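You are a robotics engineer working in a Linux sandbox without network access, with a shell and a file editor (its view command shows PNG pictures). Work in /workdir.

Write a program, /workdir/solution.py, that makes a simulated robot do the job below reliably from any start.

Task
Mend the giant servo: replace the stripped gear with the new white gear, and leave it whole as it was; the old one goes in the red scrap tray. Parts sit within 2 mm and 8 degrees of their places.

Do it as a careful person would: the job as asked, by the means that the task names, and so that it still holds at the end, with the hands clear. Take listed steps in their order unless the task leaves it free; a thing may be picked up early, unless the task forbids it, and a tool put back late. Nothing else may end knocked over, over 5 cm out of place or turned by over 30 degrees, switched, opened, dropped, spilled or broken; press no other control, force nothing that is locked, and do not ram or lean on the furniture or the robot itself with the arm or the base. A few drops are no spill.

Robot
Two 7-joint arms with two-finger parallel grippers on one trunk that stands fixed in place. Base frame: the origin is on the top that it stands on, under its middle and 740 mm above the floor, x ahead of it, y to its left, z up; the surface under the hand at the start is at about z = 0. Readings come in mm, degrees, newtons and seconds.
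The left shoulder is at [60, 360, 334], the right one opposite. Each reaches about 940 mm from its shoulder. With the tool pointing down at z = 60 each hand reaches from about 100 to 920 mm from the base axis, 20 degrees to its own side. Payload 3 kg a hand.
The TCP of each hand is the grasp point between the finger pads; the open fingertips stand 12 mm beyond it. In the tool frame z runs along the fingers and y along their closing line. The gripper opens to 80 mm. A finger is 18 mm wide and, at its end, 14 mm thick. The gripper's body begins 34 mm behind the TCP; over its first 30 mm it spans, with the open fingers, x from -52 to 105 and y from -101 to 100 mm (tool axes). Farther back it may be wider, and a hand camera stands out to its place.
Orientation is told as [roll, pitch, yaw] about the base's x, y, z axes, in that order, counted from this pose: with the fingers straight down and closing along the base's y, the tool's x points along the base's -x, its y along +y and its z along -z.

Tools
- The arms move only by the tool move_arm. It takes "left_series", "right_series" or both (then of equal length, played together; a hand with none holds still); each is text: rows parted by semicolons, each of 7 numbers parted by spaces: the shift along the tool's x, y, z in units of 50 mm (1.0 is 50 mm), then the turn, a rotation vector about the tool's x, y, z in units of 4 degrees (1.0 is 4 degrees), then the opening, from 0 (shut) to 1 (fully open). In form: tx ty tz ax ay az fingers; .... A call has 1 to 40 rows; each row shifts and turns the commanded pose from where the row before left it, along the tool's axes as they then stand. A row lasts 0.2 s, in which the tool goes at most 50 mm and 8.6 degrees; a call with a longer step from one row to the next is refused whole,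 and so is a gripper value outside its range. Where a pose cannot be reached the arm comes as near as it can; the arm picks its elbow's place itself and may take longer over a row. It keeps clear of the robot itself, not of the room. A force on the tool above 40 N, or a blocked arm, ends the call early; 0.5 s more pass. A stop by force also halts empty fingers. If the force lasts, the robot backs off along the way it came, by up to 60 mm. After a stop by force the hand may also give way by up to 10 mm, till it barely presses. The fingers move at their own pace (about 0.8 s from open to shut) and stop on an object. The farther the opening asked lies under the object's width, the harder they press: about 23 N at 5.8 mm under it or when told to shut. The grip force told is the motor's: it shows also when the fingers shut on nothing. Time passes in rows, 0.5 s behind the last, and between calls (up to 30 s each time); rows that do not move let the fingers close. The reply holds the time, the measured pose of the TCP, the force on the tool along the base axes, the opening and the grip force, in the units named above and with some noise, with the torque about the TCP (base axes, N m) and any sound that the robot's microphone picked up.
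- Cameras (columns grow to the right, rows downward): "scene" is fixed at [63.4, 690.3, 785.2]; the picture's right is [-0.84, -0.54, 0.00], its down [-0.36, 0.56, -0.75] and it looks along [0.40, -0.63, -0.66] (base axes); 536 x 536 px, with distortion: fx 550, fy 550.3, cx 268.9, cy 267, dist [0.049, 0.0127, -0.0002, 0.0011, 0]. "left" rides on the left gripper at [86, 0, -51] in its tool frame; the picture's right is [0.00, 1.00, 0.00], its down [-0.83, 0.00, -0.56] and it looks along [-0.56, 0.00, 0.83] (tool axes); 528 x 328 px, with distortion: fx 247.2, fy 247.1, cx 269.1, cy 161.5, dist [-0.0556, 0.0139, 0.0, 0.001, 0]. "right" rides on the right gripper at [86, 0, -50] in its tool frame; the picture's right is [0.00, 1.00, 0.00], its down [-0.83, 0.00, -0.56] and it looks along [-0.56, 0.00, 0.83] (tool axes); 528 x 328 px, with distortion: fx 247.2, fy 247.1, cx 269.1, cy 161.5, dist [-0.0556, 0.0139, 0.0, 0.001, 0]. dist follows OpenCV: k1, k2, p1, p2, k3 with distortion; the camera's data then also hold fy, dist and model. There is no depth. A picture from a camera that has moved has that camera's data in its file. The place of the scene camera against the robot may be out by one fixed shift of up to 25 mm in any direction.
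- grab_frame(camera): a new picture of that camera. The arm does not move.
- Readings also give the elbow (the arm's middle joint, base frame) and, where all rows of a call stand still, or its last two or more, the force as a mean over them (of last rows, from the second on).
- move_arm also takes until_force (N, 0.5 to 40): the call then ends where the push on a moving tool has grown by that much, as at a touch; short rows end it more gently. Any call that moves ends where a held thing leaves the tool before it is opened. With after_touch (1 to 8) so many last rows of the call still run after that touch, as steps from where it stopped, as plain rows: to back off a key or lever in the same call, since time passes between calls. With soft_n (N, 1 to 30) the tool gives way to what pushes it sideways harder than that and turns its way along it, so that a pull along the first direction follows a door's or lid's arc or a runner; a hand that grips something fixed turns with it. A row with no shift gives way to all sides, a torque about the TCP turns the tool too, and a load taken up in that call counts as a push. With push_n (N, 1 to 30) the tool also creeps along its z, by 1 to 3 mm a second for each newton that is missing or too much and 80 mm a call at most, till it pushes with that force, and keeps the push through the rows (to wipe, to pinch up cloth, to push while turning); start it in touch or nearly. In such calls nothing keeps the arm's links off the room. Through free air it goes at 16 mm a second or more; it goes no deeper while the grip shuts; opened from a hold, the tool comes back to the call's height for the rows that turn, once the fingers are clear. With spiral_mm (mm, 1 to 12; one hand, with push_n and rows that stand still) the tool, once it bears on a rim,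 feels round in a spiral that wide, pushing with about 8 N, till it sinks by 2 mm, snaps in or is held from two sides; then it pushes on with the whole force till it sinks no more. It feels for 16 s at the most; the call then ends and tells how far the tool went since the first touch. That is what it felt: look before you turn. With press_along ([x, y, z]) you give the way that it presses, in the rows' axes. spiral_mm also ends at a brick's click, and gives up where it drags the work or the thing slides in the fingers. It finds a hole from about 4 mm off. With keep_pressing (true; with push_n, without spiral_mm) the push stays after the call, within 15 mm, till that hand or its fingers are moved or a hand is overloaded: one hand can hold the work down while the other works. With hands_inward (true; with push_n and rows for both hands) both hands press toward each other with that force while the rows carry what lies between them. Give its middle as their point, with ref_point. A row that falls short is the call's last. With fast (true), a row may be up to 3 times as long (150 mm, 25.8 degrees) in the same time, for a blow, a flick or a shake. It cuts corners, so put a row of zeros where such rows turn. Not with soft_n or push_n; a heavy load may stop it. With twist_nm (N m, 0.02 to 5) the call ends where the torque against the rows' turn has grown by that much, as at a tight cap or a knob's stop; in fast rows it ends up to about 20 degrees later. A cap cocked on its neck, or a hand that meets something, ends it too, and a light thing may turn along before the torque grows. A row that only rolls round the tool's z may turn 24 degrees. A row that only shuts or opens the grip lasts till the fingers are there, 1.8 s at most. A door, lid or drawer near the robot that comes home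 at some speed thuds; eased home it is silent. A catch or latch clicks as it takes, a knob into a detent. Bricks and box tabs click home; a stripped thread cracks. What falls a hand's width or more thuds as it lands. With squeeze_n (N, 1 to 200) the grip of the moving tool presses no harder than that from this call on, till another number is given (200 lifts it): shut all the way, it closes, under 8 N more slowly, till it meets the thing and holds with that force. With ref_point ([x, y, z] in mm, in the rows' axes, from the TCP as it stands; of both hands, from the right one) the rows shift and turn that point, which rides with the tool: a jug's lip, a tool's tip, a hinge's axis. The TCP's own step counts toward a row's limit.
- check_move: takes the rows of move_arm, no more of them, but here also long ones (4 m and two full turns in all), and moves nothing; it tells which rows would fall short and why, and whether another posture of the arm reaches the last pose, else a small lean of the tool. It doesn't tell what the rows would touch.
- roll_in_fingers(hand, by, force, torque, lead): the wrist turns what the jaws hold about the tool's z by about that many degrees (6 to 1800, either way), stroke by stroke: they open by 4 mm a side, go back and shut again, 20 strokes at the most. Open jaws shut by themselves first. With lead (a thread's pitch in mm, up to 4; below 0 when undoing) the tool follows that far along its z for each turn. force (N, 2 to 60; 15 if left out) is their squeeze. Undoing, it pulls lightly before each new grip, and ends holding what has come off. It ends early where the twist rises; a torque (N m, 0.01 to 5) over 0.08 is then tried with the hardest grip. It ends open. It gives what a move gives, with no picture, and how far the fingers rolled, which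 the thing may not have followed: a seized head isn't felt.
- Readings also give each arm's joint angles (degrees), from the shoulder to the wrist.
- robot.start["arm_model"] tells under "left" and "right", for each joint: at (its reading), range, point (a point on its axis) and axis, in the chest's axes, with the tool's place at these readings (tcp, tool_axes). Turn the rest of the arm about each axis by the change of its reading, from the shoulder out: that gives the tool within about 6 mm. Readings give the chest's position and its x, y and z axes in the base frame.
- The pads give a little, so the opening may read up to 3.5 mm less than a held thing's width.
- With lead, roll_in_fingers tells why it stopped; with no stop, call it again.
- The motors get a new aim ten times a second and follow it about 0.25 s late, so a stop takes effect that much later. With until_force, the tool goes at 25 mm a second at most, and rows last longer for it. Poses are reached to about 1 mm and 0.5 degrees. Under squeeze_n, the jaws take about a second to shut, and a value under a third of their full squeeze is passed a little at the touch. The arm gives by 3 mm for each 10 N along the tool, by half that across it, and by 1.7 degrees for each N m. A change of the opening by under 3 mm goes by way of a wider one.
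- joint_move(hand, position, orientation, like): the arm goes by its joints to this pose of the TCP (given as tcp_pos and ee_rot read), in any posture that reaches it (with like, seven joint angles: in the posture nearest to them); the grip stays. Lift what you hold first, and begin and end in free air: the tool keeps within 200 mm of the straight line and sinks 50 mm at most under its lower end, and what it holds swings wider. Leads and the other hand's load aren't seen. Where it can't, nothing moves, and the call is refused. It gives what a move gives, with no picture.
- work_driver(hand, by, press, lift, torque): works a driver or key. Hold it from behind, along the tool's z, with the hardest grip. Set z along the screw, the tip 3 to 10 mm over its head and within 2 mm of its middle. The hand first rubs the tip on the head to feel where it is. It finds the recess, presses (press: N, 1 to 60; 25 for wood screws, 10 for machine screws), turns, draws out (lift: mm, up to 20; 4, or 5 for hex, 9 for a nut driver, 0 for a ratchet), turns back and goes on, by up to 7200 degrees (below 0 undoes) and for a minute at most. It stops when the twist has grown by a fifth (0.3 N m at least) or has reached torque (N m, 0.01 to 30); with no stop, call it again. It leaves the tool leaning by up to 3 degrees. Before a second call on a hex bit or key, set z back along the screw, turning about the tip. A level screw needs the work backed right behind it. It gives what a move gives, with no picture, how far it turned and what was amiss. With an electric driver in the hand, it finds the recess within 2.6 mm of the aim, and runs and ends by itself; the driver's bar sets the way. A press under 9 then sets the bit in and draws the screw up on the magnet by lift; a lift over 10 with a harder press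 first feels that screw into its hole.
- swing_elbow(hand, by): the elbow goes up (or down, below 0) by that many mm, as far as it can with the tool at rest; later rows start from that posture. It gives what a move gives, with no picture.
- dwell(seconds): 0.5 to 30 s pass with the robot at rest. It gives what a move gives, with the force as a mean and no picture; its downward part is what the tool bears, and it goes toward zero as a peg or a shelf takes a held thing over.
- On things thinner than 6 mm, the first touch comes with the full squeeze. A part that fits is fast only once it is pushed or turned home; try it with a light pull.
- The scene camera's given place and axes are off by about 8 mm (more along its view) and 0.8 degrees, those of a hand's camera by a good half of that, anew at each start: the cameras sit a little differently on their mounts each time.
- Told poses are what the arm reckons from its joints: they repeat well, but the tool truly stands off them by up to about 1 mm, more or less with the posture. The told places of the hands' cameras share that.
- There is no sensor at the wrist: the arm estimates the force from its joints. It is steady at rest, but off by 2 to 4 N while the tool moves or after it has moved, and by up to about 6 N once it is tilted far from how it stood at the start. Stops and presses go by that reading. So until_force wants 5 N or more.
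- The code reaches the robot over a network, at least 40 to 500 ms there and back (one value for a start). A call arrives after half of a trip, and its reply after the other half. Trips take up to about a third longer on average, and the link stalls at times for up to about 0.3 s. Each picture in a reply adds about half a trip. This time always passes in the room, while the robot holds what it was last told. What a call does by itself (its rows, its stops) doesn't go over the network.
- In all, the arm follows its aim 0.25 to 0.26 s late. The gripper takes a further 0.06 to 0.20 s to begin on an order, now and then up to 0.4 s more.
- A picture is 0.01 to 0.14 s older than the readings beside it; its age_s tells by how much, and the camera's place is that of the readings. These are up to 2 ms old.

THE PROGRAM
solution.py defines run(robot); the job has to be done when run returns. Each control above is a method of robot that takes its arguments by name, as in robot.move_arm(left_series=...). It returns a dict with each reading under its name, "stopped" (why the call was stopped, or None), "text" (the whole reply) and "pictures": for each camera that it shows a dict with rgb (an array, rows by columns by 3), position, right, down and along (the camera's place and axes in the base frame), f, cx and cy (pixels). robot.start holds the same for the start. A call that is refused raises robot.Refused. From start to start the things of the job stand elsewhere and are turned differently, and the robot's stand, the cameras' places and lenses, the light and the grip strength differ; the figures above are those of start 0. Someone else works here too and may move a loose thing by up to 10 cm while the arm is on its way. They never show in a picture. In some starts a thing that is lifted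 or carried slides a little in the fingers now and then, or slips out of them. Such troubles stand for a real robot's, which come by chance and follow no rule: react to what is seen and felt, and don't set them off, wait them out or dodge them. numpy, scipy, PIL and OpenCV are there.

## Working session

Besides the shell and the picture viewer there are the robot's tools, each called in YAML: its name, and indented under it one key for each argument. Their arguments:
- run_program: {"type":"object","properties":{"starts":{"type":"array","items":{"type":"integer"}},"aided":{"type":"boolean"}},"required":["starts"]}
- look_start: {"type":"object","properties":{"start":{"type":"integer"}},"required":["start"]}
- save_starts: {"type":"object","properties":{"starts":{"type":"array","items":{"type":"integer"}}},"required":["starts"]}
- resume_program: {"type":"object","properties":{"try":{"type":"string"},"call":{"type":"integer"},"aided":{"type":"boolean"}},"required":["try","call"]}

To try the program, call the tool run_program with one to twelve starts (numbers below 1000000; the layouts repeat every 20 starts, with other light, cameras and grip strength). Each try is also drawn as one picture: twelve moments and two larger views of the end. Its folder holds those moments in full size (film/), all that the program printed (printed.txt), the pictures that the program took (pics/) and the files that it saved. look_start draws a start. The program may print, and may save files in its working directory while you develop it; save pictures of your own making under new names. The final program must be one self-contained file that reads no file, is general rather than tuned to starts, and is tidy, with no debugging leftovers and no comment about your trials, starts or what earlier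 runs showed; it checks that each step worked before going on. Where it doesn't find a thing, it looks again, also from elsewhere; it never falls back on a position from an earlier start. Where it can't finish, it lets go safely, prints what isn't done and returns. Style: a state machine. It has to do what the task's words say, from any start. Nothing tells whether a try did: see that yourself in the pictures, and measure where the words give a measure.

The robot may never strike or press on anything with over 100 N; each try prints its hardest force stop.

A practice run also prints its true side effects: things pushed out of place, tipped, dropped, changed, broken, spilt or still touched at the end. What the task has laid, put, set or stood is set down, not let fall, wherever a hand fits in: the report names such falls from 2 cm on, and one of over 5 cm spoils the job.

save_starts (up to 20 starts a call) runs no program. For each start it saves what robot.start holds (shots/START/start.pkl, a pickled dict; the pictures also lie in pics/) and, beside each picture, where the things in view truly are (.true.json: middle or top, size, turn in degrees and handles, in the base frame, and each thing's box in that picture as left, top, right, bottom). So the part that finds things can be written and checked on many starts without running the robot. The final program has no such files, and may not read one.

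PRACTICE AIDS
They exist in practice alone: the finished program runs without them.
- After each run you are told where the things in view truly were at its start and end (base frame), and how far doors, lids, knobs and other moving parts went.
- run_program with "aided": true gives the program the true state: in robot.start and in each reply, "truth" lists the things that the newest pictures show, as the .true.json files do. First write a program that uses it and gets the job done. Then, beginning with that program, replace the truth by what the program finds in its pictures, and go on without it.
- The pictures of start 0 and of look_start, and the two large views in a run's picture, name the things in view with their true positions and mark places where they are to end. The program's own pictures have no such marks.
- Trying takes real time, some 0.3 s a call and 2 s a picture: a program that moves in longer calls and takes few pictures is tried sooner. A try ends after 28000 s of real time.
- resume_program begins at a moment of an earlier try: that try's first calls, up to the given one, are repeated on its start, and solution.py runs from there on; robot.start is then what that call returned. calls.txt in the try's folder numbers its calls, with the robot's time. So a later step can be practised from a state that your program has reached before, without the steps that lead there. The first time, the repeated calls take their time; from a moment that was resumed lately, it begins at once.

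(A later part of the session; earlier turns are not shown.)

run_program:
  starts: [41,42,44,50]
  aided: true

```text
start 41: the program ran to its end; ended at 558 s after 428 calls; force stops 0; side effects: gears stripped was dropped, not set down; pressed on right wall with the arm or base; picture: runs/024_start41/film.png
truly, at the start (base frame, mm): white gear middle [237.0, -70.0, 27.0], turned -90.0 degrees; gear cover middle [307.0, 90.0, 89.0], turned -90.0 degrees; red servo arm middle [307.0, 106.0, 117.0], turned -90.0 degrees; red scrap tray top [338.0, -90.0, 16.0], turned 85.0 degrees; servo leaflet middle [589.0, 90.0, 133.0], turned -90.0 degrees; clamped giant servo middle [307.0, 90.0, 66.0], turned -90.0 degrees; servo project board middle [307.0, 90.0, 14.0], turned -90.0 degrees; red scrap tray middle [338.0, -90.0, 23.0], turned 85.0 degrees
truly, at the end (base frame, mm): black gear middle [307.0, 84.0, 80.0], turned -90.0 degrees; white gear middle [307.0, 106.0, 87.0], turned -91.0 degrees; brass gear middle [479.0, 113.0, 9.0], turned -65.0 degrees; output gear middle [337.0, 198.0, 22.0], turned 51.0 degrees; gear cover middle [386.0, 251.0, 31.0], turned -90.0 degrees; red servo arm middle [348.0, -230.0, 19.0], turned -90.0 degrees; stripped gear middle [354.0, -3.0, 21.0], turned 78.0 degrees; red scrap tray top [338.0, -90.0, 16.0], turned 85.0 degrees; clamped giant servo middle [307.0, 90.0, 66.0], turned -90.0 degrees; servo project board middle [307.0, 90.0, 14.0], turned -90.0 degrees; servo leaflet middle [591.0, 90.0, 133.0], turned -90.0 degrees; white signal plug middle [337.0, -692.0, 5.0], turned -90.0 degrees; red scrap tray middle [338.0, -90.0, 23.0], turned 85.0 degrees

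start 42: the program ran to its end; ended at 169 s after 148 calls; force stops 0; side effects: none; picture: runs/024_start42/film.png
truly, at the start (base frame, mm): white gear middle [287.0, -20.0, 27.0], turned -90.0 degrees; gear cover middle [357.0, 140.0, 89.0], turned -90.0 degrees; red servo arm middle [357.0, 156.0, 117.0], turned -90.0 degrees; red scrap tray top [298.0, -111.0, 16.0], turned 136.0 degrees; servo leaflet middle [646.0, 157.0, 133.0], turned -90.0 degrees; clamped giant servo middle [357.0, 140.0, 66.0], turned -90.0 degrees; servo project board middle [357.0, 140.0, 14.0], turned -90.0 degrees; red scrap tray middle [298.0, -111.0, 23.0], turned 136.0 degrees
truly, at the end (base frame, mm): white gear middle [287.0, -20.0, 27.0], turned -90.0 degrees; output gear middle [340.0, -21.0, 22.0], turned 176.0 degrees; gear cover middle [392.0, -69.0, 31.0], turned 98.0 degrees; red scrap tray top [297.0, -112.0, 16.0], turned 134.0 degrees; clamped giant servo middle [357.0, 140.0, 66.0], turned -90.0 degrees; red scrap tray middle [297.0, -112.0, 23.0], turned 134.0 degrees; servo project board middle [357.0, 140.0, 14.0], turned -90.0 degrees; white signal plug middle [387.0, -642.0, 5.0], turned -90.0 degrees; servo leaflet middle [646.0, 157.0, 133.0], turned -90.0 degrees

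start 44: the program ran to its end; ended at 227 s after 177 calls; force stops 0; side effects: gears stripped was dropped, not set down; picture: runs/024_start44/film.png
truly, at the start (base frame, mm): white gear middle [287.0, -120.0, 27.0], turned -90.0 degrees; gear cover middle [357.0, 40.0, 89.0], turned -90.0 degrees; red servo arm middle [357.0, 56.0, 117.0], turned -90.0 degrees; red scrap tray top [366.0, -77.0, 16.0], turned -1.0 degrees; servo leaflet middle [643.0, 21.0, 133.0], turned -89.0 degrees; red scrap tray middle [366.0, -77.0, 23.0], turned -1.0 degrees; clamped giant servo middle [357.0, 40.0, 66.0], turned -90.0 degrees; servo project board middle [357.0, 40.0, 14.0], turned -90.0 degrees
truly, at the end (base frame, mm): black gear middle [356.0, 34.0, 80.0], turned -91.0 degrees; white gear middle [292.0, -48.0, 19.0], turned -93.0 degrees; output gear middle [358.0, -181.0, 25.0], turned -90.0 degrees; gear cover middle [227.0, -10.0, 31.0], turned -10.0 degrees; stripped gear middle [364.0, -78.0, 23.0], turned 87.0 degrees; red scrap tray top [366.0, -77.0, 16.0], turned -1.0 degrees; red scrap tray middle [366.0, -77.0, 23.0], turned -1.0 degrees; clamped giant servo middle [357.0, 40.0, 66.0], turned -90.0 degrees; servo project board middle [357.0, 40.0, 14.0], turned -90.0 degrees; servo leaflet middle [643.0, 21.0, 133.0], turned -89.0 degrees; white signal plug middle [387.0, -742.0, 5.0], turned -90.0 degrees

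start 50: the program ran to its end; ended at 833 s after 493 calls; force stops 0; side effects: none; picture: runs/024_start50/film.png
truly, at the start (base frame, mm): white gear middle [287.0, 30.0, 27.0], turned -90.0 degrees; gear cover middle [357.0, 190.0, 89.0], turned -90.0 degrees; red servo arm middle [357.0, 206.0, 117.0], turned -90.0 degrees; red scrap tray top [372.0, 0.0, 16.0], turned -176.0 degrees; servo leaflet middle [642.0, 169.0, 133.0], turned -90.0 degrees; clamped giant servo middle [357.0, 190.0, 66.0], turned -90.0 degrees; servo project board middle [357.0, 190.0, 14.0], turned -90.0 degrees; red scrap tray middle [372.0, 0.0, 23.0], turned -176.0 degrees
truly, at the end (base frame, mm): black gear middle [356.0, 184.0, 80.0], turned -90.0 degrees; white gear middle [287.0, 30.0, 27.0], turned -90.0 degrees; brass gear middle [356.0, 184.0, 93.0], turned -90.0 degrees; output gear middle [356.0, 206.0, 106.0], turned -90.0 degrees; gear cover middle [357.0, -17.0, 46.0], turned -86.0 degrees; red servo arm middle [396.0, 370.0, 19.0], turned -90.0 degrees; stripped gear middle [356.0, 206.0, 87.0], turned -90.0 degrees; clamped giant servo middle [356.0, 191.0, 66.0], turned -90.0 degrees; white signal plug middle [387.0, -592.0, 5.0], turned -90.0 degrees; servo project board middle [357.0, 190.0, 14.0], turned -90.0 degrees; servo leaflet middle [642.0, 169.0, 133.0], turned -90.0 degrees
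```

```bash
cd /workdir; for d in runs/024*; do echo $d; grep '^!! \(DROP\|LANDED\|CRASH\|not done\|APPROACH\|SEARCH\|GRASP\)' $d/log.txt | sed 's/^!! //; s/array//; s/  */ /g' | cut -c1-110 | tr '\n' '|' | sed 's/|DROP/\nDROP/g' | cut -c1-250; echo; done
```

```text
runs/024_start41
DROP gear cover row 5 foot [ 66. 133. 59.]|LANDED (([ 54., 109., 19.]), [12.0, 50.0], 'tilt', 0)
DROP output gear row 1 foot [ 24. 109. 103.]|LANDED (([ 30., 108., 10.]), [1.0, 43.0], 'tilt', 121)
DROP brass gear row 1 foot [ 23. 69. 107.]|LANDED (([172., 22., -3.]), [-2.0, 20.0], 'tilt', 173)
DROP stripped gear row 2 foot [ 19. -105. 104.]|LANDED (([ 47., -93., 9.]), [3.0, 39.0], 'tilt', 137)
DROP white gear row 0 foot [ -59. -130. 68.]|LANDED (([ -70., -160., 15.]), [20.0, 33.0], 'tilt', 0)
DROP white gear row 3 foot [-29. -58. 101.]|LANDED (([ -54., -120., 7.]), [12.0, 25.0], 'tilt', 0)|APPROACH: there is no room to grip the brass gear|APPROACH: there is no room to grip the brass gear|SEARCH: a move was stopped|SEARCH: a move was stopp

runs/024_start42
DROP servo arm row 4 foot [ 35. 165. 39.]|LANDED (([ 25., 121., 7.]), [12.0, 26.0], 'tilt', 0)
DROP gear cover row 3 foot [ 29. -116. 81.]|LANDED (([ 35., -209., 19.]), [12.0, 50.0], 'tilt', 180)
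DROP output gear row 2 foot [ 14. -107. 95.]|LANDED (([-24., -88., 13.]), [12.0, 38.0], 'tilt', 0)|APPROACH: there is no room to grip the output gear|APPROACH: there is no room to grip the output gear|APPROACH: there is no room to grip the output gea

runs/024_start44
DROP servo arm row 5 foot [ 19. 179. 30.]|LANDED (([ 12., 129., 7.]), [12.0, 26.0], 'tilt', 0)
DROP gear cover row 2 foot [ -1. -92. 110.]|LANDED (([-130., -50., 19.]), [12.0, 50.0], 'tilt', 180)
DROP brass gear row 12 foot [ 39. 339. 26.]|LANDED (([ 36., 319., 8.]), [12.0, 29.0], 'tilt', 0)
DROP stripped gear row 4 foot [ 9. -117. 96.]|LANDED (([ 7., -118., 11.]), [16.0, 29.0], 'tilt', 180)
DROP white gear row 3 foot [-23. -43. 120.]|LANDED (([-65., -88., 7.]), [12.0, 25.0], 'tilt', 180)|

runs/024_start50
DROP servo arm row 5 foot [ 38. 180. 30.]|LANDED (([ 24., 127., 7.]), [12.0, 26.0], 'tilt', 0)
DROP gear cover row 9 foot [ 3. -320. 42.]|LANDED (([ 1., -208., 34.]), [16.0, 77.0], 'tilt', 20)|SEARCH: the gear cover is nowhere to be seen|SEARCH: the gear cover is nowhere to be seen|APPROACH: there is no room to grip the gear cover|SEARCH: the 
```

```bash
cd /workdir; ls; wc -l src/*; cat dev/build.sh; cat src/00_header.py src/10_geometry.py src/20_models.py
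```

```text
dev
keep
pics
runs
shots
solution.py
src
start0
   15 src/00_header.py
  191 src/10_geometry.py
  146 src/20_models.py
  184 src/30_vision.py
  177 src/40_motion.py
  594 src/50_job.py
 1307 total
#!/bin/bash
# build.sh [dev | drop 'DROP_RATE=..;DROPS_PER_PART=..;COLLECT=..']
cd /workdir; cat src/[0-9]*.py > /tmp/final.py
if [ "$1" = dev ]; then cat /tmp/final.py dev/wrap.py > solution.py
elif [ "$1" = drop ]; then (cat /tmp/final.py dev/wrap.py dev/drop.py; echo "$2") > solution.py
else cp /tmp/final.py solution.py; fi
python3 -c "import ast;ast.parse(open('/workdir/solution.py').read())" && wc -l solution.py
"""Mend the giant servo: take it apart, swap the stripped gear for the white one and close it again.

The left hand does the work and measures everything with its own camera, by laying models of the things on
the edges in its pictures. Lengths are in mm and angles in degrees, in the robot's base frame.
"""
import math
from contextlib import suppress
from enum import Enum, auto
from functools import cached_property

import cv2
import numpy as np
from scipy.spatial.transform import Rotation


# ---------------------------------------------------------------- geometry

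DOWN = np.diag([-1.0, 1.0, -1.0])


def turn(vector):
    """The rotation matrix of a rotation vector in degrees."""
    return cv2.Rodrigues(np.radians(np.asarray(vector, float)))[0]


def turn_vector(matrix):
    return Rotation.from_matrix(matrix).as_rotvec(degrees=True)


def about_z(degrees):
    return turn([0, 0, degrees])


def wrap(degrees, period=360.0):
    return (degrees + period / 2) % period - period / 2


def norm(vector):
    return float(np.linalg.norm(vector))


class Pose:
    """A rigid placement: position p and rotation matrix R."""

    def __init__(self, p=(0, 0, 0), R=None):
        self.p = np.array(p, float)
        self.R = np.eye(3) if R is None else np.array(R, float)

    def __call__(self, points):
        return np.asarray(points, float) @ self.R.T + self.p

    def __mul__(self, other):
        return Pose(self(other.p), self.R @ other.R)

    def inv(self):
        return Pose(-self.R.T @ self.p, self.R.T)

    def raised(self, height):
        return Pose(self.p + [0, 0, height], self.R)

    def at_height(self, z):
        return Pose([self.p[0], self.p[1], z], self.R)

    def nudged(self, change, pivot=None):
        """Shifted by change[:3] and turned by the rotation vector change[3:] about the pivot (its own origin)."""
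        pivot = self.p if pivot is None else pivot
        rotation = turn(change[3:])
        return Pose(pivot + rotation @ (self.p - pivot) + change[:3], rotation @ self.R)

    @property
    def yaw(self):
        return math.degrees(math.atan2(-self.R[0, 1], self.R[1, 1]))

    @property
    def tilt(self):
        return math.degrees(math.acos(np.clip(self.R[2, 2], -1, 1)))


class Solid:
    """A convex body between two counter-clockwise outlines, with points sampled along its edges.

    `edges` names those worth looking for in a picture: b(ottom), t(op), s(ides), o(utline of a round side).
    `trust` is their weight in a fit. A body that is not `opaque` only lends its edges.
    """

    def __init__(self, low, z0, high, z1, edges="", spacing=2.0, trust=1.0, opaque=True):
        low, high = np.c_[low, np.full(len(low), z0)], np.c_[high, np.full(len(high), z1)]
        self.corners = np.vstack([low, high])
        self.spacing, self.trust, self.opaque = spacing, trust, opaque
        ahead = np.roll(np.arange(len(low)), -1)
        sides = np.cross(low[ahead] - low, high - low)
        sides /= np.linalg.norm(sides, axis=1, keepdims=True)
        up = np.array([0.0, 0.0, 1.0])
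        self.normals = np.vstack([sides, up, -up])
        self.offsets = np.einsum("ij,ij->i", self.normals, np.vstack([low, high[0], low[0]]))
        self.centre = self.corners.mean(0)
        self.radius = np.linalg.norm(self.corners - self.centre, axis=1).max()
        self.samples = []
        for i, j in enumerate(ahead):
            if "b" in edges:
                self.sample_edge(low[i], low[j], sides[i], -up, False)
            if "t" in edges:
                self.sample_edge(high[i], high[j], sides[i], up, False)
            if "s" in edges or "o" in edges:
                self.sample_edge(low[j], high[j], sides[i], sides[j], "o" in edges)

    def sample_edge(self, a, b, face, other_face, outline_only):
        count = max(1, round(norm(b - a) / self.spacing))
        for share in (np.arange(count) + 0.5) / count:
            self.samples.append([*(a + share * (b - a)), *((b - a) / norm(b - a)), *face, *other_face,
                                 outline_only, self.trust])

    def hides(self, eye, points, margin):
        """Which of the points lie behind this body, grown by `margin`, as seen from `eye`."""
        rays = points - eye
        length = np.linalg.norm(rays, axis=1)
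        rays = rays / length[:, None]
        to_centre = self.centre - eye
        hidden = to_centre @ to_centre - (rays @ to_centre) ** 2 < (self.radius + abs(margin)) ** 2
        near = np.flatnonzero(hidden)
        if len(near):
            slope = rays[near] @ self.normals.T
            slope[np.abs(slope) < 1e-9] = 1e-9
            reach = (self.offsets + margin - self.normals @ eye) / slope
            enter = np.where(slope < 0, reach, 0).max(1)
            leave = np.where(slope > 0, reach, np.inf).min(1)
            hidden[near] = (enter < leave) & (enter < length[near])
        return hidden

    def gap(self, points):
        """A lower bound of each point's distance from the body, negative inside."""
        return (points @ self.normals.T - self.offsets).max(1)


def rectangle(x0, x1, y0, y1):
    return np.array([(x0, y0), (x1, y0), (x1, y1), (x0, y1)], float)


def octagon(x, y, cut):
    half = np.array([(x, cut - y), (x, y - cut), (x - cut, y), (cut - x, y)], float)
    return np.vstack([half, -half])


def prism(outline, z0, z1, edges="", **options):
    return Solid(outline, z0, outline, z1, edges, **options)


def box(x0, x1, y0, y1, z0, z1, edges="", **options):
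    return prism(rectangle(x0, x1, y0, y1), z0, z1, edges, **options)


def cylinder(r, z0, z1, edges="", at=(0, 0), **options):
    count = 32 if r > 10 else 20 if r > 4 else 12
    angles = np.arange(count) * 2 * np.pi / count
    outline = np.c_[np.cos(angles), np.sin(angles)] * r / math.cos(math.pi / count)
    return prism(outline + at, z0, z1, edges, **options)


def ring(r, z, at=(0, 0), trust=4.0):
    """A circle on a top face, such as the mouth of a hole."""
    mark = cylinder(r, z - 0.02, z, "t", at, trust=trust, opaque=False)
    for sample in mark.samples:
        sample[6:9] = sample[9:12]
    return mark


class Model:
    """The shape of a thing in its own frame; `colour` is that of its first `coloured` bodies."""

    def __init__(self, *solids, colour=None, coloured=None):
        samples = np.array([s for solid in solids for s in solid.samples], float).reshape(-1, 14)
        self.points, self.tangents, self.faces, self.other_faces = np.split(samples[:, :12], 4, axis=1)
        self.outline_only, self.trust = samples[:, 12] > 0, samples[:, 13]
        self.solids = [solid for solid in solids if solid.opaque]
        self.corners = np.vstack([solid.corners for solid in self.solids])
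        self.height = self.corners[:, 2].max()
        self.centre = (self.corners.min(0) + self.corners.max(0)) / 2
        self.radius = np.linalg.norm(self.corners - self.centre, axis=1).max()
        self.colour = colour
        scatter = np.random.default_rng(0).uniform(self.corners.min(0), self.corners.max(0), (6000, 3))
        depth = np.min([solid.gap(scatter) for solid in self.solids[:coloured]], axis=0)
        self.inside = scatter[depth < -0.8][:60]

    def hides(self, eye, points, margin):
        hidden = np.zeros(len(points), bool)
        for solid in self.solids:
            hidden |= solid.hides(eye, points, margin)
        return hidden

    def edges_seen_from(self, eye):
        rays = eye - self.points
        front = np.einsum("ij,ij->i", rays, self.faces) > 0
        other = np.einsum("ij,ij->i", rays, self.other_faces) > 0
        index = np.flatnonzero(np.where(self.outline_only, front != other, front | other))
        return index[~self.hides(eye, self.points[index], -0.15)]

    def gap(self, points):
        return np.min([solid.gap(points) for solid in self.solids], axis=0)

    def lowest(self, pose):
        return pose(self.corners)[:, 2].min()

    def highest(self, pose):
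        return pose(self.corners)[:, 2].max()


# ---------------------------------------------------------------- the things and the hand

# Colours as ranges of redness, yellowness and brightness, each measured against the picture's grey.
RED = ((0.18, 1.0), (-0.08, 0.11), (0.0, 9.0))
BLUE = ((-0.2, -0.025), (-0.25, -0.03), (0.0, 9.0))
BLACK = ((-0.05, 0.05), (-0.05, 0.05), (0.0, 0.55))
STEEL = ((-0.035, 0.035), (-0.035, 0.04), (0.12, 9.0))
WHITE = ((-0.04, 0.04), (-0.03, 0.05), (0.22, 9.0))
BRASS = ((-0.02, 0.36), (0.15, 0.5), (0.0, 9.0))
TAN = ((0.015, 0.11), (0.045, 0.15), (0.0, 9.0))

BOARD_TOP = 12.0
TALL_SHAFT, SHORT_SHAFT = 15.6, -5.55
TALL_TIP, SHORT_TIP = 107.0, 92.0
TRAY_FLOOR = 4.0
POST_HEIGHT = 8.0


def gear_shape(colour, wheel, *steps):
    """A wheel that carries narrower steps, each given as (radius, top)."""
    feet = [wheel] + [top for _, top in steps]
    upper = [cylinder(r, foot, top, "to") for (r, top), foot in zip(steps, feet)]
    lower_rim = cylinder(14.9, 0.6, 1.6, "b", trust=0.3, opaque=False)
    return Model(cylinder(14.9, 0.6, wheel, "to"), lower_rim, cylinder(13.5, 0, 0.6), *upper,
                 ring(2.13, feet[-1], trust=8), colour=colour)


def arm_shape():
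    half = np.array([(9, 0), (4.3, 30.6), (2.6, 32.05), (-2.6, 32.05), (-4.3, 30.6)])
    holes = [ring(0.9, 14, (0, side * y), trust=3) for side in (1, -1) for y in (16, 22, 28)]
    return Model(prism(np.vstack([half, -half]), 10, 14, "bt"), cylinder(8.5, 0, 10, "bo"), *holes, colour=RED)


def clamp_and_case():
    plate = box(-53.85, 53.85, -59, 59, 11, 14.45, "t", spacing=4)
    jaws = [box(x, x + 14.3, -29.4, 29.4, 14.45, 34.15, "t", spacing=4) for x in (-36, 21.7)]
    screws = [ring(2.9, 53.85, (x, y), trust=12) for x in (-9, 9) for y in (-43, 43)]
    return [plate, *jaws, box(-55, 55, -60, 60, 0, 11), box(-64, -36, -7, 7, 14.45, 33),
            box(-20, 20, -36.3, 36.3, 14.45, 58), box(-17.75, 17.75, -47.85, 47.85, 49, 51.9, "t"), *screws]


def gear_deck():
    return [box(-16.4, 16.4, -32.85, 32.85, 58, 61.85, "t"), cylinder(3.7, 62, 67.4, at=(0, -25.4)),
            cylinder(15, 62, 67, at=(0, SHORT_SHAFT)), cylinder(6.2, 67, 73, at=(0, SHORT_SHAFT)),
            cylinder(2, 73, SHORT_TIP, at=(0, SHORT_SHAFT)), cylinder(4.85, 62, 68.2, "bt", (0, TALL_SHAFT)),
            cylinder(2, 68.2, TALL_TIP, at=(0, TALL_SHAFT))]


def tray_shape():
    outline = Solid(octagon(38, 48.5, 4), 0, octagon(39.7, 49.5, 4), 21.8, "bt", spacing=4, opaque=False)
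    walls = [box(x, x + 2.4, -46, 46, 0, 21.6) for x in (-39.4, 37)]
    walls += [box(-36, 36, y, y + 2.4, 0, 21.6) for y in (-49.2, 46.8)]
    return Model(box(-37, 37, -47, 47, 0, TRAY_FLOOR), *walls, outline, colour=RED)


def board_shape():
    """The project board around the servo, its gear posts, and the room that the leaflet takes behind it."""
    posts = [(-70, -160), (-70, 150), (-70, 220), (-70, 290), (20, 280)]
    return Model(box(-165, 165, -440, 440, -BOARD_TOP, 0),
                 *[cylinder(8, 0, POST_HEIGHT, at=at) for at in posts], *[cylinder(2, 0, 15, at=at) for at in posts],
                 *[box(180 + 10 * k, 400, -340, 300, -BOARD_TOP, 8 + 20 * k) for k in range(14)])


SERVO = Model(*clamp_and_case(), *gear_deck(), colour=BLUE, coloured=3)
SHUT_SERVO = Model(*clamp_and_case(), box(-19.6, 19.6, -35.9, 35.9, 58, 95.7, "ts", spacing=4), colour=BLUE, coloured=3)
ARM = arm_shape()
COVER = Model(box(-19.6, 19.6, -35.9, 35.9, 0.4, 37.7, "bts", spacing=2.5), ring(6.6, 38, (0, TALL_SHAFT)), colour=BLACK)
OUTPUT_GEAR = gear_shape(STEEL, 8.1, (5.85, 17), (4.1, 26.3))
BRASS_GEAR = gear_shape(BRASS, 6.7, (6.15, 17.25))
WHITE_GEAR = gear_shape(WHITE, 5.0, (6.15, 13.35))
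STRIPPED_GEAR = gear_shape(TAN, 5.0, (6.15, 13.35))
TRAY = tray_shape()
BOARD = board_shape()
FINGER = Model(box(-9, 9, 0, 14.3, -7.5, 9.7), Solid(rectangle(-11, 11, 25, 41), -36, rectangle(-9, 9, 9.5, 16.5), -7.5))
FINGER_LENGTH = 12.0


def lattice(x0, x1, y0, y1, z, spacing):
    xs, ys = (np.linspace(a, b, math.ceil(abs(b - a) / spacing) + 1) for a, b in ((x0, x1), (y0, y1)))
    return np.array([(x, y, z) for x in xs for y in ys])


def finger_points(opening):
    """The underside of both fingers, in the tool's frame."""
    steps = [(0, 14, FINGER_LENGTH), (14, 17, 3), (17, 23, -8), (23, 30, -15), (30, 40, -23)]
    one = np.vstack([lattice(-9, 9, opening / 2 + a, opening / 2 + b, z, 3) for a, b, z in steps])
    return np.vstack([one, one * [1, -1, 1]])


# The underside of the gripper's body and camera and of the wrist behind them, in the tool's frame.
BODY_POINTS = np.vstack([lattice(-52, 52, -101, 101, -34, 9), lattice(52, 105, -35, 35, -34, 9),
                         lattice(-110, 110, -110, 110, -130, 20)])


# How far a pose (x, y, z and the turns about them) may be off before a look.
SEATED = (0.15, 0.15, 0.15, 0.1, 0.1, 0.5)
SET_DOWN = (3.0, 3.0, 0.25, 0.1, 0.1, 5.0)
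LYING = (3.0, 3.0, 0.8, 0.1, 0.1, 5.0)
ASKEW = (3.0, 3.0, 3.0, 5.0, 5.0, 6.0)
HELD = (0.5, 0.5, 0.5, 0.7, 0.7, 1.5)
PUSHED = (2.0, 2.0, 0.01, 0.01, 0.01, 1.0)


class Thing:
    """Something on the board, with the pose at which it was last seen; a round thing has no telling yaw."""

    def __init__(self, name, model, is_round=False):
        self.name, self.model, self.is_round = name, model, is_round
        self.lies_at(None, LYING)

    def lies_at(self, pose, doubt):
        self.pose, self.doubt, self.views = pose, doubt, []


class Part(Thing):
    """A part of the servo.

    `seat` is its place in the servo's frame and `entry` the height there at which it first meets its shaft.
    Gears lie loose on their shafts; the other parts snap home.
    The fingertips go down to `floor` above its foot, opened to `opening`, and read `width` once they hold it.
    """

    def __init__(self, name, model, seat, entry, floor, width, opening, is_round=False):
        super().__init__(name, model, is_round)
        self.seat, self.entry = Pose(seat), entry
        self.floor, self.width, self.opening = floor, width, opening
        self.headroom = model.height - floor + 6
        low, high = model.corners.min(0), model.corners.max(0)
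        self.underside = lattice(low[0], high[0], low[1], high[1], 0, 10)

    def grip(self, azimuth, lean):
        """The tool's pose in the part's frame for a grip from that side, leant about the closing line."""
        rotation = pointing(azimuth, lean)
        tips = lattice(-9, 9, 0, 0, FINGER_LENGTH, 18) @ rotation.T
        return Pose([*(-7 * rotation[:2, 2]), self.floor - tips[:, 2].min()], rotation)


def servo_parts():
    return (Part("stripped gear", STRIPPED_GEAR, (0, TALL_SHAFT, 68.2), TALL_TIP, 6.2, 10.8, 24, is_round=True),
            Part("white gear", WHITE_GEAR, (0, TALL_SHAFT, 68.2), TALL_TIP, 6.2, 10.8, 24, is_round=True),
            Part("brass gear", BRASS_GEAR, (0, SHORT_SHAFT, 73.3), SHORT_TIP, 8.0, 10.8, 24, is_round=True),
            Part("output gear", OUTPUT_GEAR, (0, TALL_SHAFT, 81.3), TALL_TIP, 9.4, 11.2, 24, is_round=True),
            Part("gear cover", COVER, (0, 0, 57.8), TALL_TIP, 14.0, 39.6, 58),
            Part("servo arm", ARM, (0, TALL_SHAFT, 98.2), TALL_TIP, 2.0, 17.4, 34))
```

```bash
cd /workdir; cat src/30_vision.py
```

```text
# ---------------------------------------------------------------- pictures

FAINT_EDGE = 7.0
WIDE, COARSE, FINE = (16, 12, 9, 7, 5, 3, 2, 2), (8, 6, 4, 3, 2, 2), (4, 3, 2, 2)
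SEEN, FOUND = 0.42, 0.55


def lookup(image, pixels):
    """The picture's values at the pixels, which come as a table of (column, row) pairs."""
    pixels = pixels.astype(np.float32)
    blocks = [cv2.remap(image, pixels[k:k + 30000], None, cv2.INTER_LINEAR, borderMode=cv2.BORDER_CONSTANT)
              for k in range(0, len(pixels), 30000)]
    return np.concatenate(blocks) if blocks else np.zeros(pixels.shape[:2])


class View:
    """One picture of the hand's camera, with the tool's pose and opening at that moment."""

    def __init__(self, picture, tool, opening):
        self.height, self.width = picture["rgb"].shape[:2]
        axes = np.column_stack([picture["right"], picture["down"], picture["along"]])
        self.told = self.camera = Pose(picture["position"], Rotation.from_matrix(axes).as_matrix())
        self.focal = np.array([picture["f"], picture.get("fy", picture["f"])])
        self.middle = np.array([picture["cx"], picture["cy"]])
        self.distortion = np.array(picture.get("dist", np.zeros(5)), float)
        self.tool = tool
        self.fingers = [(FINGER, tool * Pose([0, side * opening / 2, 0], about_z(90 - 90 * side))) for side in (1, -1)]
        self.smooth = cv2.GaussianBlur(picture["rgb"].astype(np.float32), (0, 0), 0.7)
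        gain = np.sqrt(120 / np.clip(cv2.GaussianBlur(self.smooth.mean(2), (0, 0), 4), 30, 255))[..., None]
        self.gradient = [gain * cv2.Sobel(self.smooth, cv2.CV_32F, *order, ksize=1) / 2 for order in ((1, 0), (0, 1))]

    def mounted(self, correction):
        """Correct the told camera pose by how the camera really sits on its mount."""
        self.camera = self.told * correction
        return self

    @cached_property
    def shades(self):
        """Redness, yellowness and brightness of each pixel."""
        sample = self.smooth[::3, ::3].reshape(-1, 3) + 1
        grey = np.median(sample / sample.mean(1, keepdims=True), axis=0) * np.median(sample.mean(1))
        red, green, blue = np.moveaxis(self.smooth / grey, 2, 0)
        total = red + green + blue
        return (red - green) / (total + 0.15), (green - blue) / (total + 0.15), total / 3

    @cached_property
    def edge_maps(self):
        """For eight directions, how clearly an edge runs across that direction at or near each pixel."""
        dx, dy = (cv2.GaussianBlur(g, (0, 0), 0.8) for g in self.gradient)
        across = [np.linalg.norm(dx * math.cos(a) + dy * math.sin(a), axis=2) for a in np.arange(8) * np.pi / 8]
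        clear = [np.maximum(across[k] - across[(k + 4) % 8], 0) ** 2 for k in range(8)]
        return [cv2.GaussianBlur(c / (c + FAINT_EDGE ** 2), (0, 0), 1.0).astype(np.float32) for c in clear]

    def mask(self, colour):
        inside = [(shade >= low) & (shade <= high) for shade, (low, high) in zip(self.shades, colour)]
        return np.all(inside, axis=0).astype(np.float32)

    def project(self, points):
        local = (np.asarray(points, float) - self.camera.p) @ self.camera.R
        depth = np.maximum(local[..., 2], 1.0)
        x, y = np.clip(local[..., 0] / depth, -2, 2), np.clip(local[..., 1] / depth, -2, 2)
        k1, k2, p1, p2, k3 = self.distortion
        r2 = x * x + y * y
        scale = 1 + r2 * (k1 + r2 * (k2 + r2 * k3))
        return np.stack([x * scale + 2 * p1 * x * y + p2 * (r2 + 2 * x * x),
                         y * scale + p1 * (r2 + 2 * y * y) + 2 * p2 * x * y], -1) * self.focal + self.middle

    def shows(self, points, others, margin=0.5):
        """Which of the points are in the picture and hidden neither by the fingers nor by the other things."""
        pixels = self.project(points)
        shown = np.all((pixels >= 3) & (pixels <= [self.width - 4, self.height - 4]), axis=-1)
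        for model, pose in self.fingers + others:
            back = pose.inv()
            shown[shown] = ~model.hides(back(self.camera.p), back(points[shown]), margin)
        return shown

    def edges(self, model, pose, others):
        """The model's edge points that this picture should show, their pixels and their normals there."""
        index = model.edges_seen_from(pose.inv()(self.camera.p))
        points = pose(model.points[index])
        pixels = self.project(points)
        along = self.project(points + 0.2 * model.tangents[index] @ pose.R.T) - pixels
        length = np.linalg.norm(along, axis=1)
        keep = (length > 0.03) & self.shows(points, others)
        return index[keep], pixels[keep], along[keep][:, ::-1] * [1, -1] / length[keep, None]

    def edge_candidates(self, pixels, normals, reach):
        """Offsets along the normals at which the picture has an edge, and how clear each is (0 to 1)."""
        offsets = np.arange(-reach - 1.0, reach + 1.1)
        contrast = 0
        for aside in (-1.2, 0, 1.2):
            at = (pixels + aside * normals[:, ::-1] * [1, -1])[:, None] + normals[:, None] * offsets[:, None]
            for axis in (0, 1):
                contrast = contrast + normals[:, axis, None, None] * lookup(self.gradient[axis], at) / 3
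        strength = np.linalg.norm(contrast, axis=2)
        before, here, after = strength[:, :-2], strength[:, 1:-1], strength[:, 2:]
        peak = (here >= before) & (here > after)
        shift = 0.5 * (before - after) / np.minimum(before - 2 * here + after, -1e-6)
        return offsets[1:-1] + np.clip(shift, -0.5, 0.5), peak * here ** 2 / (here ** 2 + FAINT_EDGE ** 2)

    def agreement(self, model, pose, others):
        """From 0 to 1, how well the picture shows the model's edges and colour at this pose."""
        index, pixels, normals = self.edges(model, pose, others)
        inside = pose(model.inside)
        inside = inside[self.shows(inside, others, 0.0)]
        if len(index) < 20 or len(inside) < 5:
            return 0.0
        offsets, clarity = self.edge_candidates(pixels, normals, 3)
        found = (clarity * np.exp(-0.5 * (offsets / 1.1) ** 2)).max(1)
        coloured = lookup(self.mask(model.colour), self.project(inside)[None]).mean()
        return float(np.average(found, weights=np.minimum(model.trust[index], 2)) * min(1.0, coloured / 0.45))


def fit_edges(arrange, doubt, reaches):
    """Find the parameters that lay model edges on picture edges.

    arrange(x) lists (view, model, pose, other things) for the parameters x, whose prior is 0 +- doubt.
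    Each round looks for the edges as many pixels to either side as its reach says.
    """
    doubt = np.asarray(doubt, float)
    x = np.zeros(len(doubt))
    for reach in reaches:
        sights = [view.edges(*rest) for view, *rest in arrange(x)]
        if sum(len(index) for index, _, _ in sights) < 12:
            break

        def shifts(y):
            return np.concatenate([np.einsum("ij,ij->i", view.project(pose(model.points[index])) - pixels, normals)
                                   for (view, model, pose, _), (index, pixels, normals) in zip(arrange(y), sights)])

        jacobian = np.column_stack([shifts(x + 0.01 * unit) / 0.01 for unit in np.eye(len(x))])
        found = [(*view.edge_candidates(pixels, normals, reach), model.trust[index])
                 for (view, model, _, _), (index, pixels, normals) in zip(arrange(x), sights) if len(index)]
        offsets, clarity, trust = (np.concatenate(column) for column in zip(*found))
        step = np.zeros(len(x))
        for width in np.geomspace(reach * 0.55, max(0.55, reach * 0.22), 6):
            likeness = clarity * np.exp(-0.5 * ((offsets - (jacobian @ step)[:, None]) / width) ** 2)
            likeness /= likeness.sum(1, keepdims=True) + 0.15
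            weight = trust * likeness.sum(1) / (4 * max(width, 0.7)) ** 2
            target = (likeness * offsets).sum(1) / np.maximum(likeness.sum(1), 1e-9)
            step = np.linalg.solve(jacobian.T @ (weight[:, None] * jacobian) + np.diag(doubt ** -2),
                                   jacobian.T @ (weight * target) - x / doubt ** 2)
        x = x + step
    return x


def refine(views, model, pose, doubt, others, reaches=FINE, pivot=None):
    """The pose near the given one that suits the views best, and its agreement with the last view."""
    change = fit_edges(lambda x: [(view, model, pose.nudged(x, pivot), others) for view in views], doubt, reaches)
    pose = pose.nudged(change, pivot)
    return pose, views[-1].agreement(model, pose, others)


def rough_scores(view, model, rotation, places, others):
    """A quick measure of how well the model would suit the picture at each of many nearby places."""
    middle = Pose(places[len(places) // 2], rotation)
    index, _, normals = view.edges(model, middle, others)
    if len(index) < 20:
        return np.zeros(len(places))
    few = slice(None, None, max(1, len(index) // 70))
    pixels = view.project(places[:, None] + model.points[index[few]] @ rotation.T)
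    direction = np.round(np.arctan2(normals[few, 1], normals[few, 0]) / (np.pi / 8)).astype(int) % 8
    edges = sum(lookup(view.edge_maps[k], pixels[:, direction == k]).sum(1) for k in set(direction))
    return edges / len(direction)


def best_match(view, model, guesses, doubt, others, tries=5):
    """Search the guesses, each a rotation and places for the model; returns the best pose and its agreement."""
    mask = view.mask(model.colour)
    ranked = []
    for rotation, places in guesses:
        for count in (5, 24):
            coloured = lookup(mask, view.project(places[:, None] + model.inside[:count] @ rotation.T)).mean(1)
            places, coloured = places[coloured > 0.19], coloured[coloured > 0.19]
        tiles = np.unique(np.floor(places[:, :2] / 45), axis=0, return_inverse=True)[1].ravel()
        for tile in set(tiles):
            chosen = tiles == tile
            scores = rough_scores(view, model, rotation, places[chosen], others) * np.minimum(coloured[chosen], 0.7)
            ranked.append((scores.max(), Pose(places[chosen][scores.argmax()], rotation)))
    ranked.sort(key=lambda entry: -entry[0])
    matches = [refine([view], model, pose, doubt, others) for _, pose in ranked[:tries]]
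    return max(matches, key=lambda match: match[1], default=(None, 0.0))
```

```bash
cd /workdir; cat src/40_motion.py
```

```text
# ---------------------------------------------------------------- room to move

class Terrain:
    """The height of the highest thing over each square millimetre around the board."""

    SIZE = (1100, 900)

    def __init__(self, middle, things):
        self.origin = middle[:2] - np.array(self.SIZE[::-1]) / 2
        self.heights = np.zeros(self.SIZE, np.float32)
        self.grown = {0: self.heights}
        bodies = [pose(solid.corners) for model, pose in things for solid in model.solids]
        for corners in sorted(bodies, key=lambda body: body[:, 2].max()):
            outline = cv2.convexHull(np.round(corners[:, :2] - self.origin).astype(np.int32))
            cv2.fillConvexPoly(self.heights, outline, float(corners[:, 2].max()))

    def read(self, layer, points):
        cells = np.clip(np.round(points[..., :2] - self.origin).astype(int), 0, np.array(self.SIZE[::-1]) - 1)
        return layer[cells[..., 1], cells[..., 0]]

    def height(self, points, margin=0):
        """The greatest height within the margin of each point."""
        if margin not in self.grown:
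            shape = cv2.MORPH_ELLIPSE if margin < 8 else cv2.MORPH_RECT
            self.grown[margin] = cv2.dilate(self.heights, cv2.getStructuringElement(shape, (2 * margin + 1,) * 2))
        return self.read(self.grown[margin], points)

    def overlap(self, points, margin):
        """How far the points would have to rise to clear everything within the margin."""
        return float((self.height(points, margin) - points[:, 2]).max())

    def room(self, points):
        """Each point's distance from the nearest place that is not bare board."""
        bare = (np.abs(self.heights - BOARD_TOP) < 0.5).astype(np.uint8)
        return self.read(cv2.distanceTransform(bare, cv2.DIST_L2, 3), points)


def pointing(yaw, lean=0.0):
    """The tool's rotation with the fingers down, turned by yaw and leant about their closing line."""
    return about_z(yaw) @ DOWN @ turn([0, lean, 0])


def wrist_yaw(pose):
    """The tool's yaw, counted within the range that the left wrist can sweep."""
    return wrap(pose.yaw + 110) - 110


def spare_reach(points):
    """How far inside the left hand's range on the board each point lies."""
    own, other = (np.linalg.norm(points[:, :2] - (60, y), axis=1) for y in (360, -360))
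    return np.min([790 - own, own - 225, other - 205, points[:, 0] - 150], axis=0)


def blend(start, goal, share):
    yaws = [wrist_yaw(pose) for pose in (start, goal)]
    leans = [turn_vector(about_z(-yaw) @ pose.R @ DOWN) for yaw, pose in zip(yaws, (start, goal))]
    p, yaw, lean = (a + share * (b - a) for a, b in ((start.p, goal.p), yaws, leans))
    return Pose(p, about_z(yaw) @ turn(lean) @ DOWN)


def route(start, goal, terrain, points, headroom):
    """Poses that lead from start to goal and keep the points, given in the tool's frame, clear of the terrain."""
    swing = max(abs(wrist_yaw(goal) - wrist_yaw(start)), norm(turn_vector(start.R.T @ goal.R)))
    count = math.ceil(max(norm(goal.p[:2] - start.p[:2]) / 16, swing / 3.9, 1))
    way = [blend(start, goal, share) for share in np.linspace(0, 1, count + 1)]
    needed = np.array([pose.p[2] + terrain.overlap(pose(points), 12) + headroom for pose in way])
    needed = np.minimum(np.maximum.accumulate(needed), np.maximum.accumulate(needed[::-1])[::-1])
    kept = sorted({*range(0, count, 2), count})
    return [way[k].at_height(max(way[k].p[2], *needed[max(k - 2, 0):k + 3])) for k in kept] + [goal]


# ---------------------------------------------------------------- the arms

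class Setback(Exception):
    """A step went wrong in a way that a fresh look and another try may put right."""


class Hand:
    """One arm: turns wanted poses into rows, which count from its `aim`, and keeps its newest readings."""

    TOUCH = 7.0

    def __init__(self, robot, side):
        self.robot, self.side = robot, side
        self.heard_snap = False
        self.read(robot.start)
        self.aim, self.wanted_opening = self.pose, self.opening

    def read(self, reply):
        rotation = Rotation.from_euler("xyz", reply[self.side + "_ee_rot"], degrees=True).as_matrix()
        self.pose = Pose(reply[self.side + "_tcp_pos"], rotation @ DOWN)
        self.opening = reply[self.side + "_opening"]
        sounds = "".join(line for line in reply["text"].splitlines() if line.startswith("heard"))
        if "snap" in sounds or "pop" in sounds:
            self.heard_snap = sounds.rfind("snap") > sounds.rfind("pop")

    def row(self, shift=(0, 0, 0), rotation=(0, 0, 0)):
        numbers = [*np.divide(shift, 50), *np.divide(rotation, 4), min(1.0, self.wanted_opening / 80)]
        return " ".join(f"{number:.5f}" for number in numbers)

    def rows(self, legs, swing=8.0):
        """Rows for straight legs from the present pose on; a leg is its end pose and its stride per row."""
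        rows, here = [], self.aim
        for goal, stride in legs:
            step = here.inv() * goal
            rotation = turn_vector(step.R)
            count = math.ceil(max(norm(step.p) / stride, norm(rotation) / swing) - 1e-6)
            rows += [self.row(turn(-rotation * k / count) @ step.p / count, rotation / count) for k in range(count)]
            here = goal
        return rows

    def play(self, rows, goal, **options):
        """Run rows that lead to the goal; returns whether they were stopped early."""
        stopped = False
        while rows and not stopped:
            reply = self.robot.move_arm(**{self.side + "_series": ";".join(rows[:40])}, **options)
            self.read(reply)
            rows, stopped = rows[40:], bool(reply["stopped"])
        miss = np.r_[self.pose.p - goal.p, turn_vector(self.pose.R @ goal.R.T)]
        self.aim = self.pose if stopped or np.abs(miss).max() > 1.5 else goal.nudged(0.35 * miss)
        return stopped

    def can_follow(self, poses):
        """Whether the arm reaches the poses, of which a long list is thinned out."""
        chosen = np.unique(np.linspace(0, len(poses) - 1, 30).round().astype(int))
        rows = self.rows([(poses[k], 1000) for k in chosen], 180) or [self.row()]
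        return "every row is in reach" in self.robot.check_move(**{self.side + "_series": ";".join(rows)})["text"]

    def follow(self, poses, stride=40, opening=None):
        """Move through the poses; a new opening is taken up after the first of them."""
        legs = [(pose, stride) for pose in poses]
        rows = self.rows(legs[:1])
        if opening is not None:
            self.wanted_opening = opening
        if self.play(rows + self.rows(legs)[len(rows):] + [self.row()], poses[-1]):
            raise Setback("a move was stopped")
        if norm(self.pose.p - poses[-1].p) > 8:
            raise Setback("a move fell short")

    def settle(self, goal, tolerance):
        """Take out what a move has left of its error."""
        for _ in range(3):
            miss = goal.p - self.pose.p
            if norm(miss * [1, 1, 0.4]) < tolerance and norm(turn_vector(self.pose.R.T @ goal.R)) < 0.7:
                return
            self.follow([goal], 10)

    def feel_down(self, end, *stages):
        """Sink toward the end pose by stages of (height over it, stride); returns the height that is left.

        A touch well above the end is tried again, to tell an obstacle from a passing brush.
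        """
        for _ in range(3):
            before = self.pose.p[2]
            legs = [(end.raised(height), stride) for height, stride in stages if end.p[2] + height < before]
            if not legs or not self.play(self.rows(legs), legs[-1][0], until_force=self.TOUCH):
                break
            if before - self.pose.p[2] < 0.7 or self.pose.p[2] < end.p[2] + 1.5:
                break
        return self.pose.p[2] - end.p[2]

    def press_home(self):
        """Push along the fingers, harder each time, until a catch is heard to snap."""
        for force in (8, 14, 22):
            if not self.heard_snap:
                self.play([self.row()] * 6, self.aim, push_n=force)
                self.aim = self.pose

    def set_fingers(self, opening, sink=0.0):
        self.wanted_opening = opening
        goal = self.aim.raised(-sink)
        self.play(self.rows([(goal, 5)]) + [self.row()] * 3, goal)

    def look(self):
        return View(self.robot.grab_frame(camera=self.side)["pictures"][self.side], self.pose, self.opening)
```

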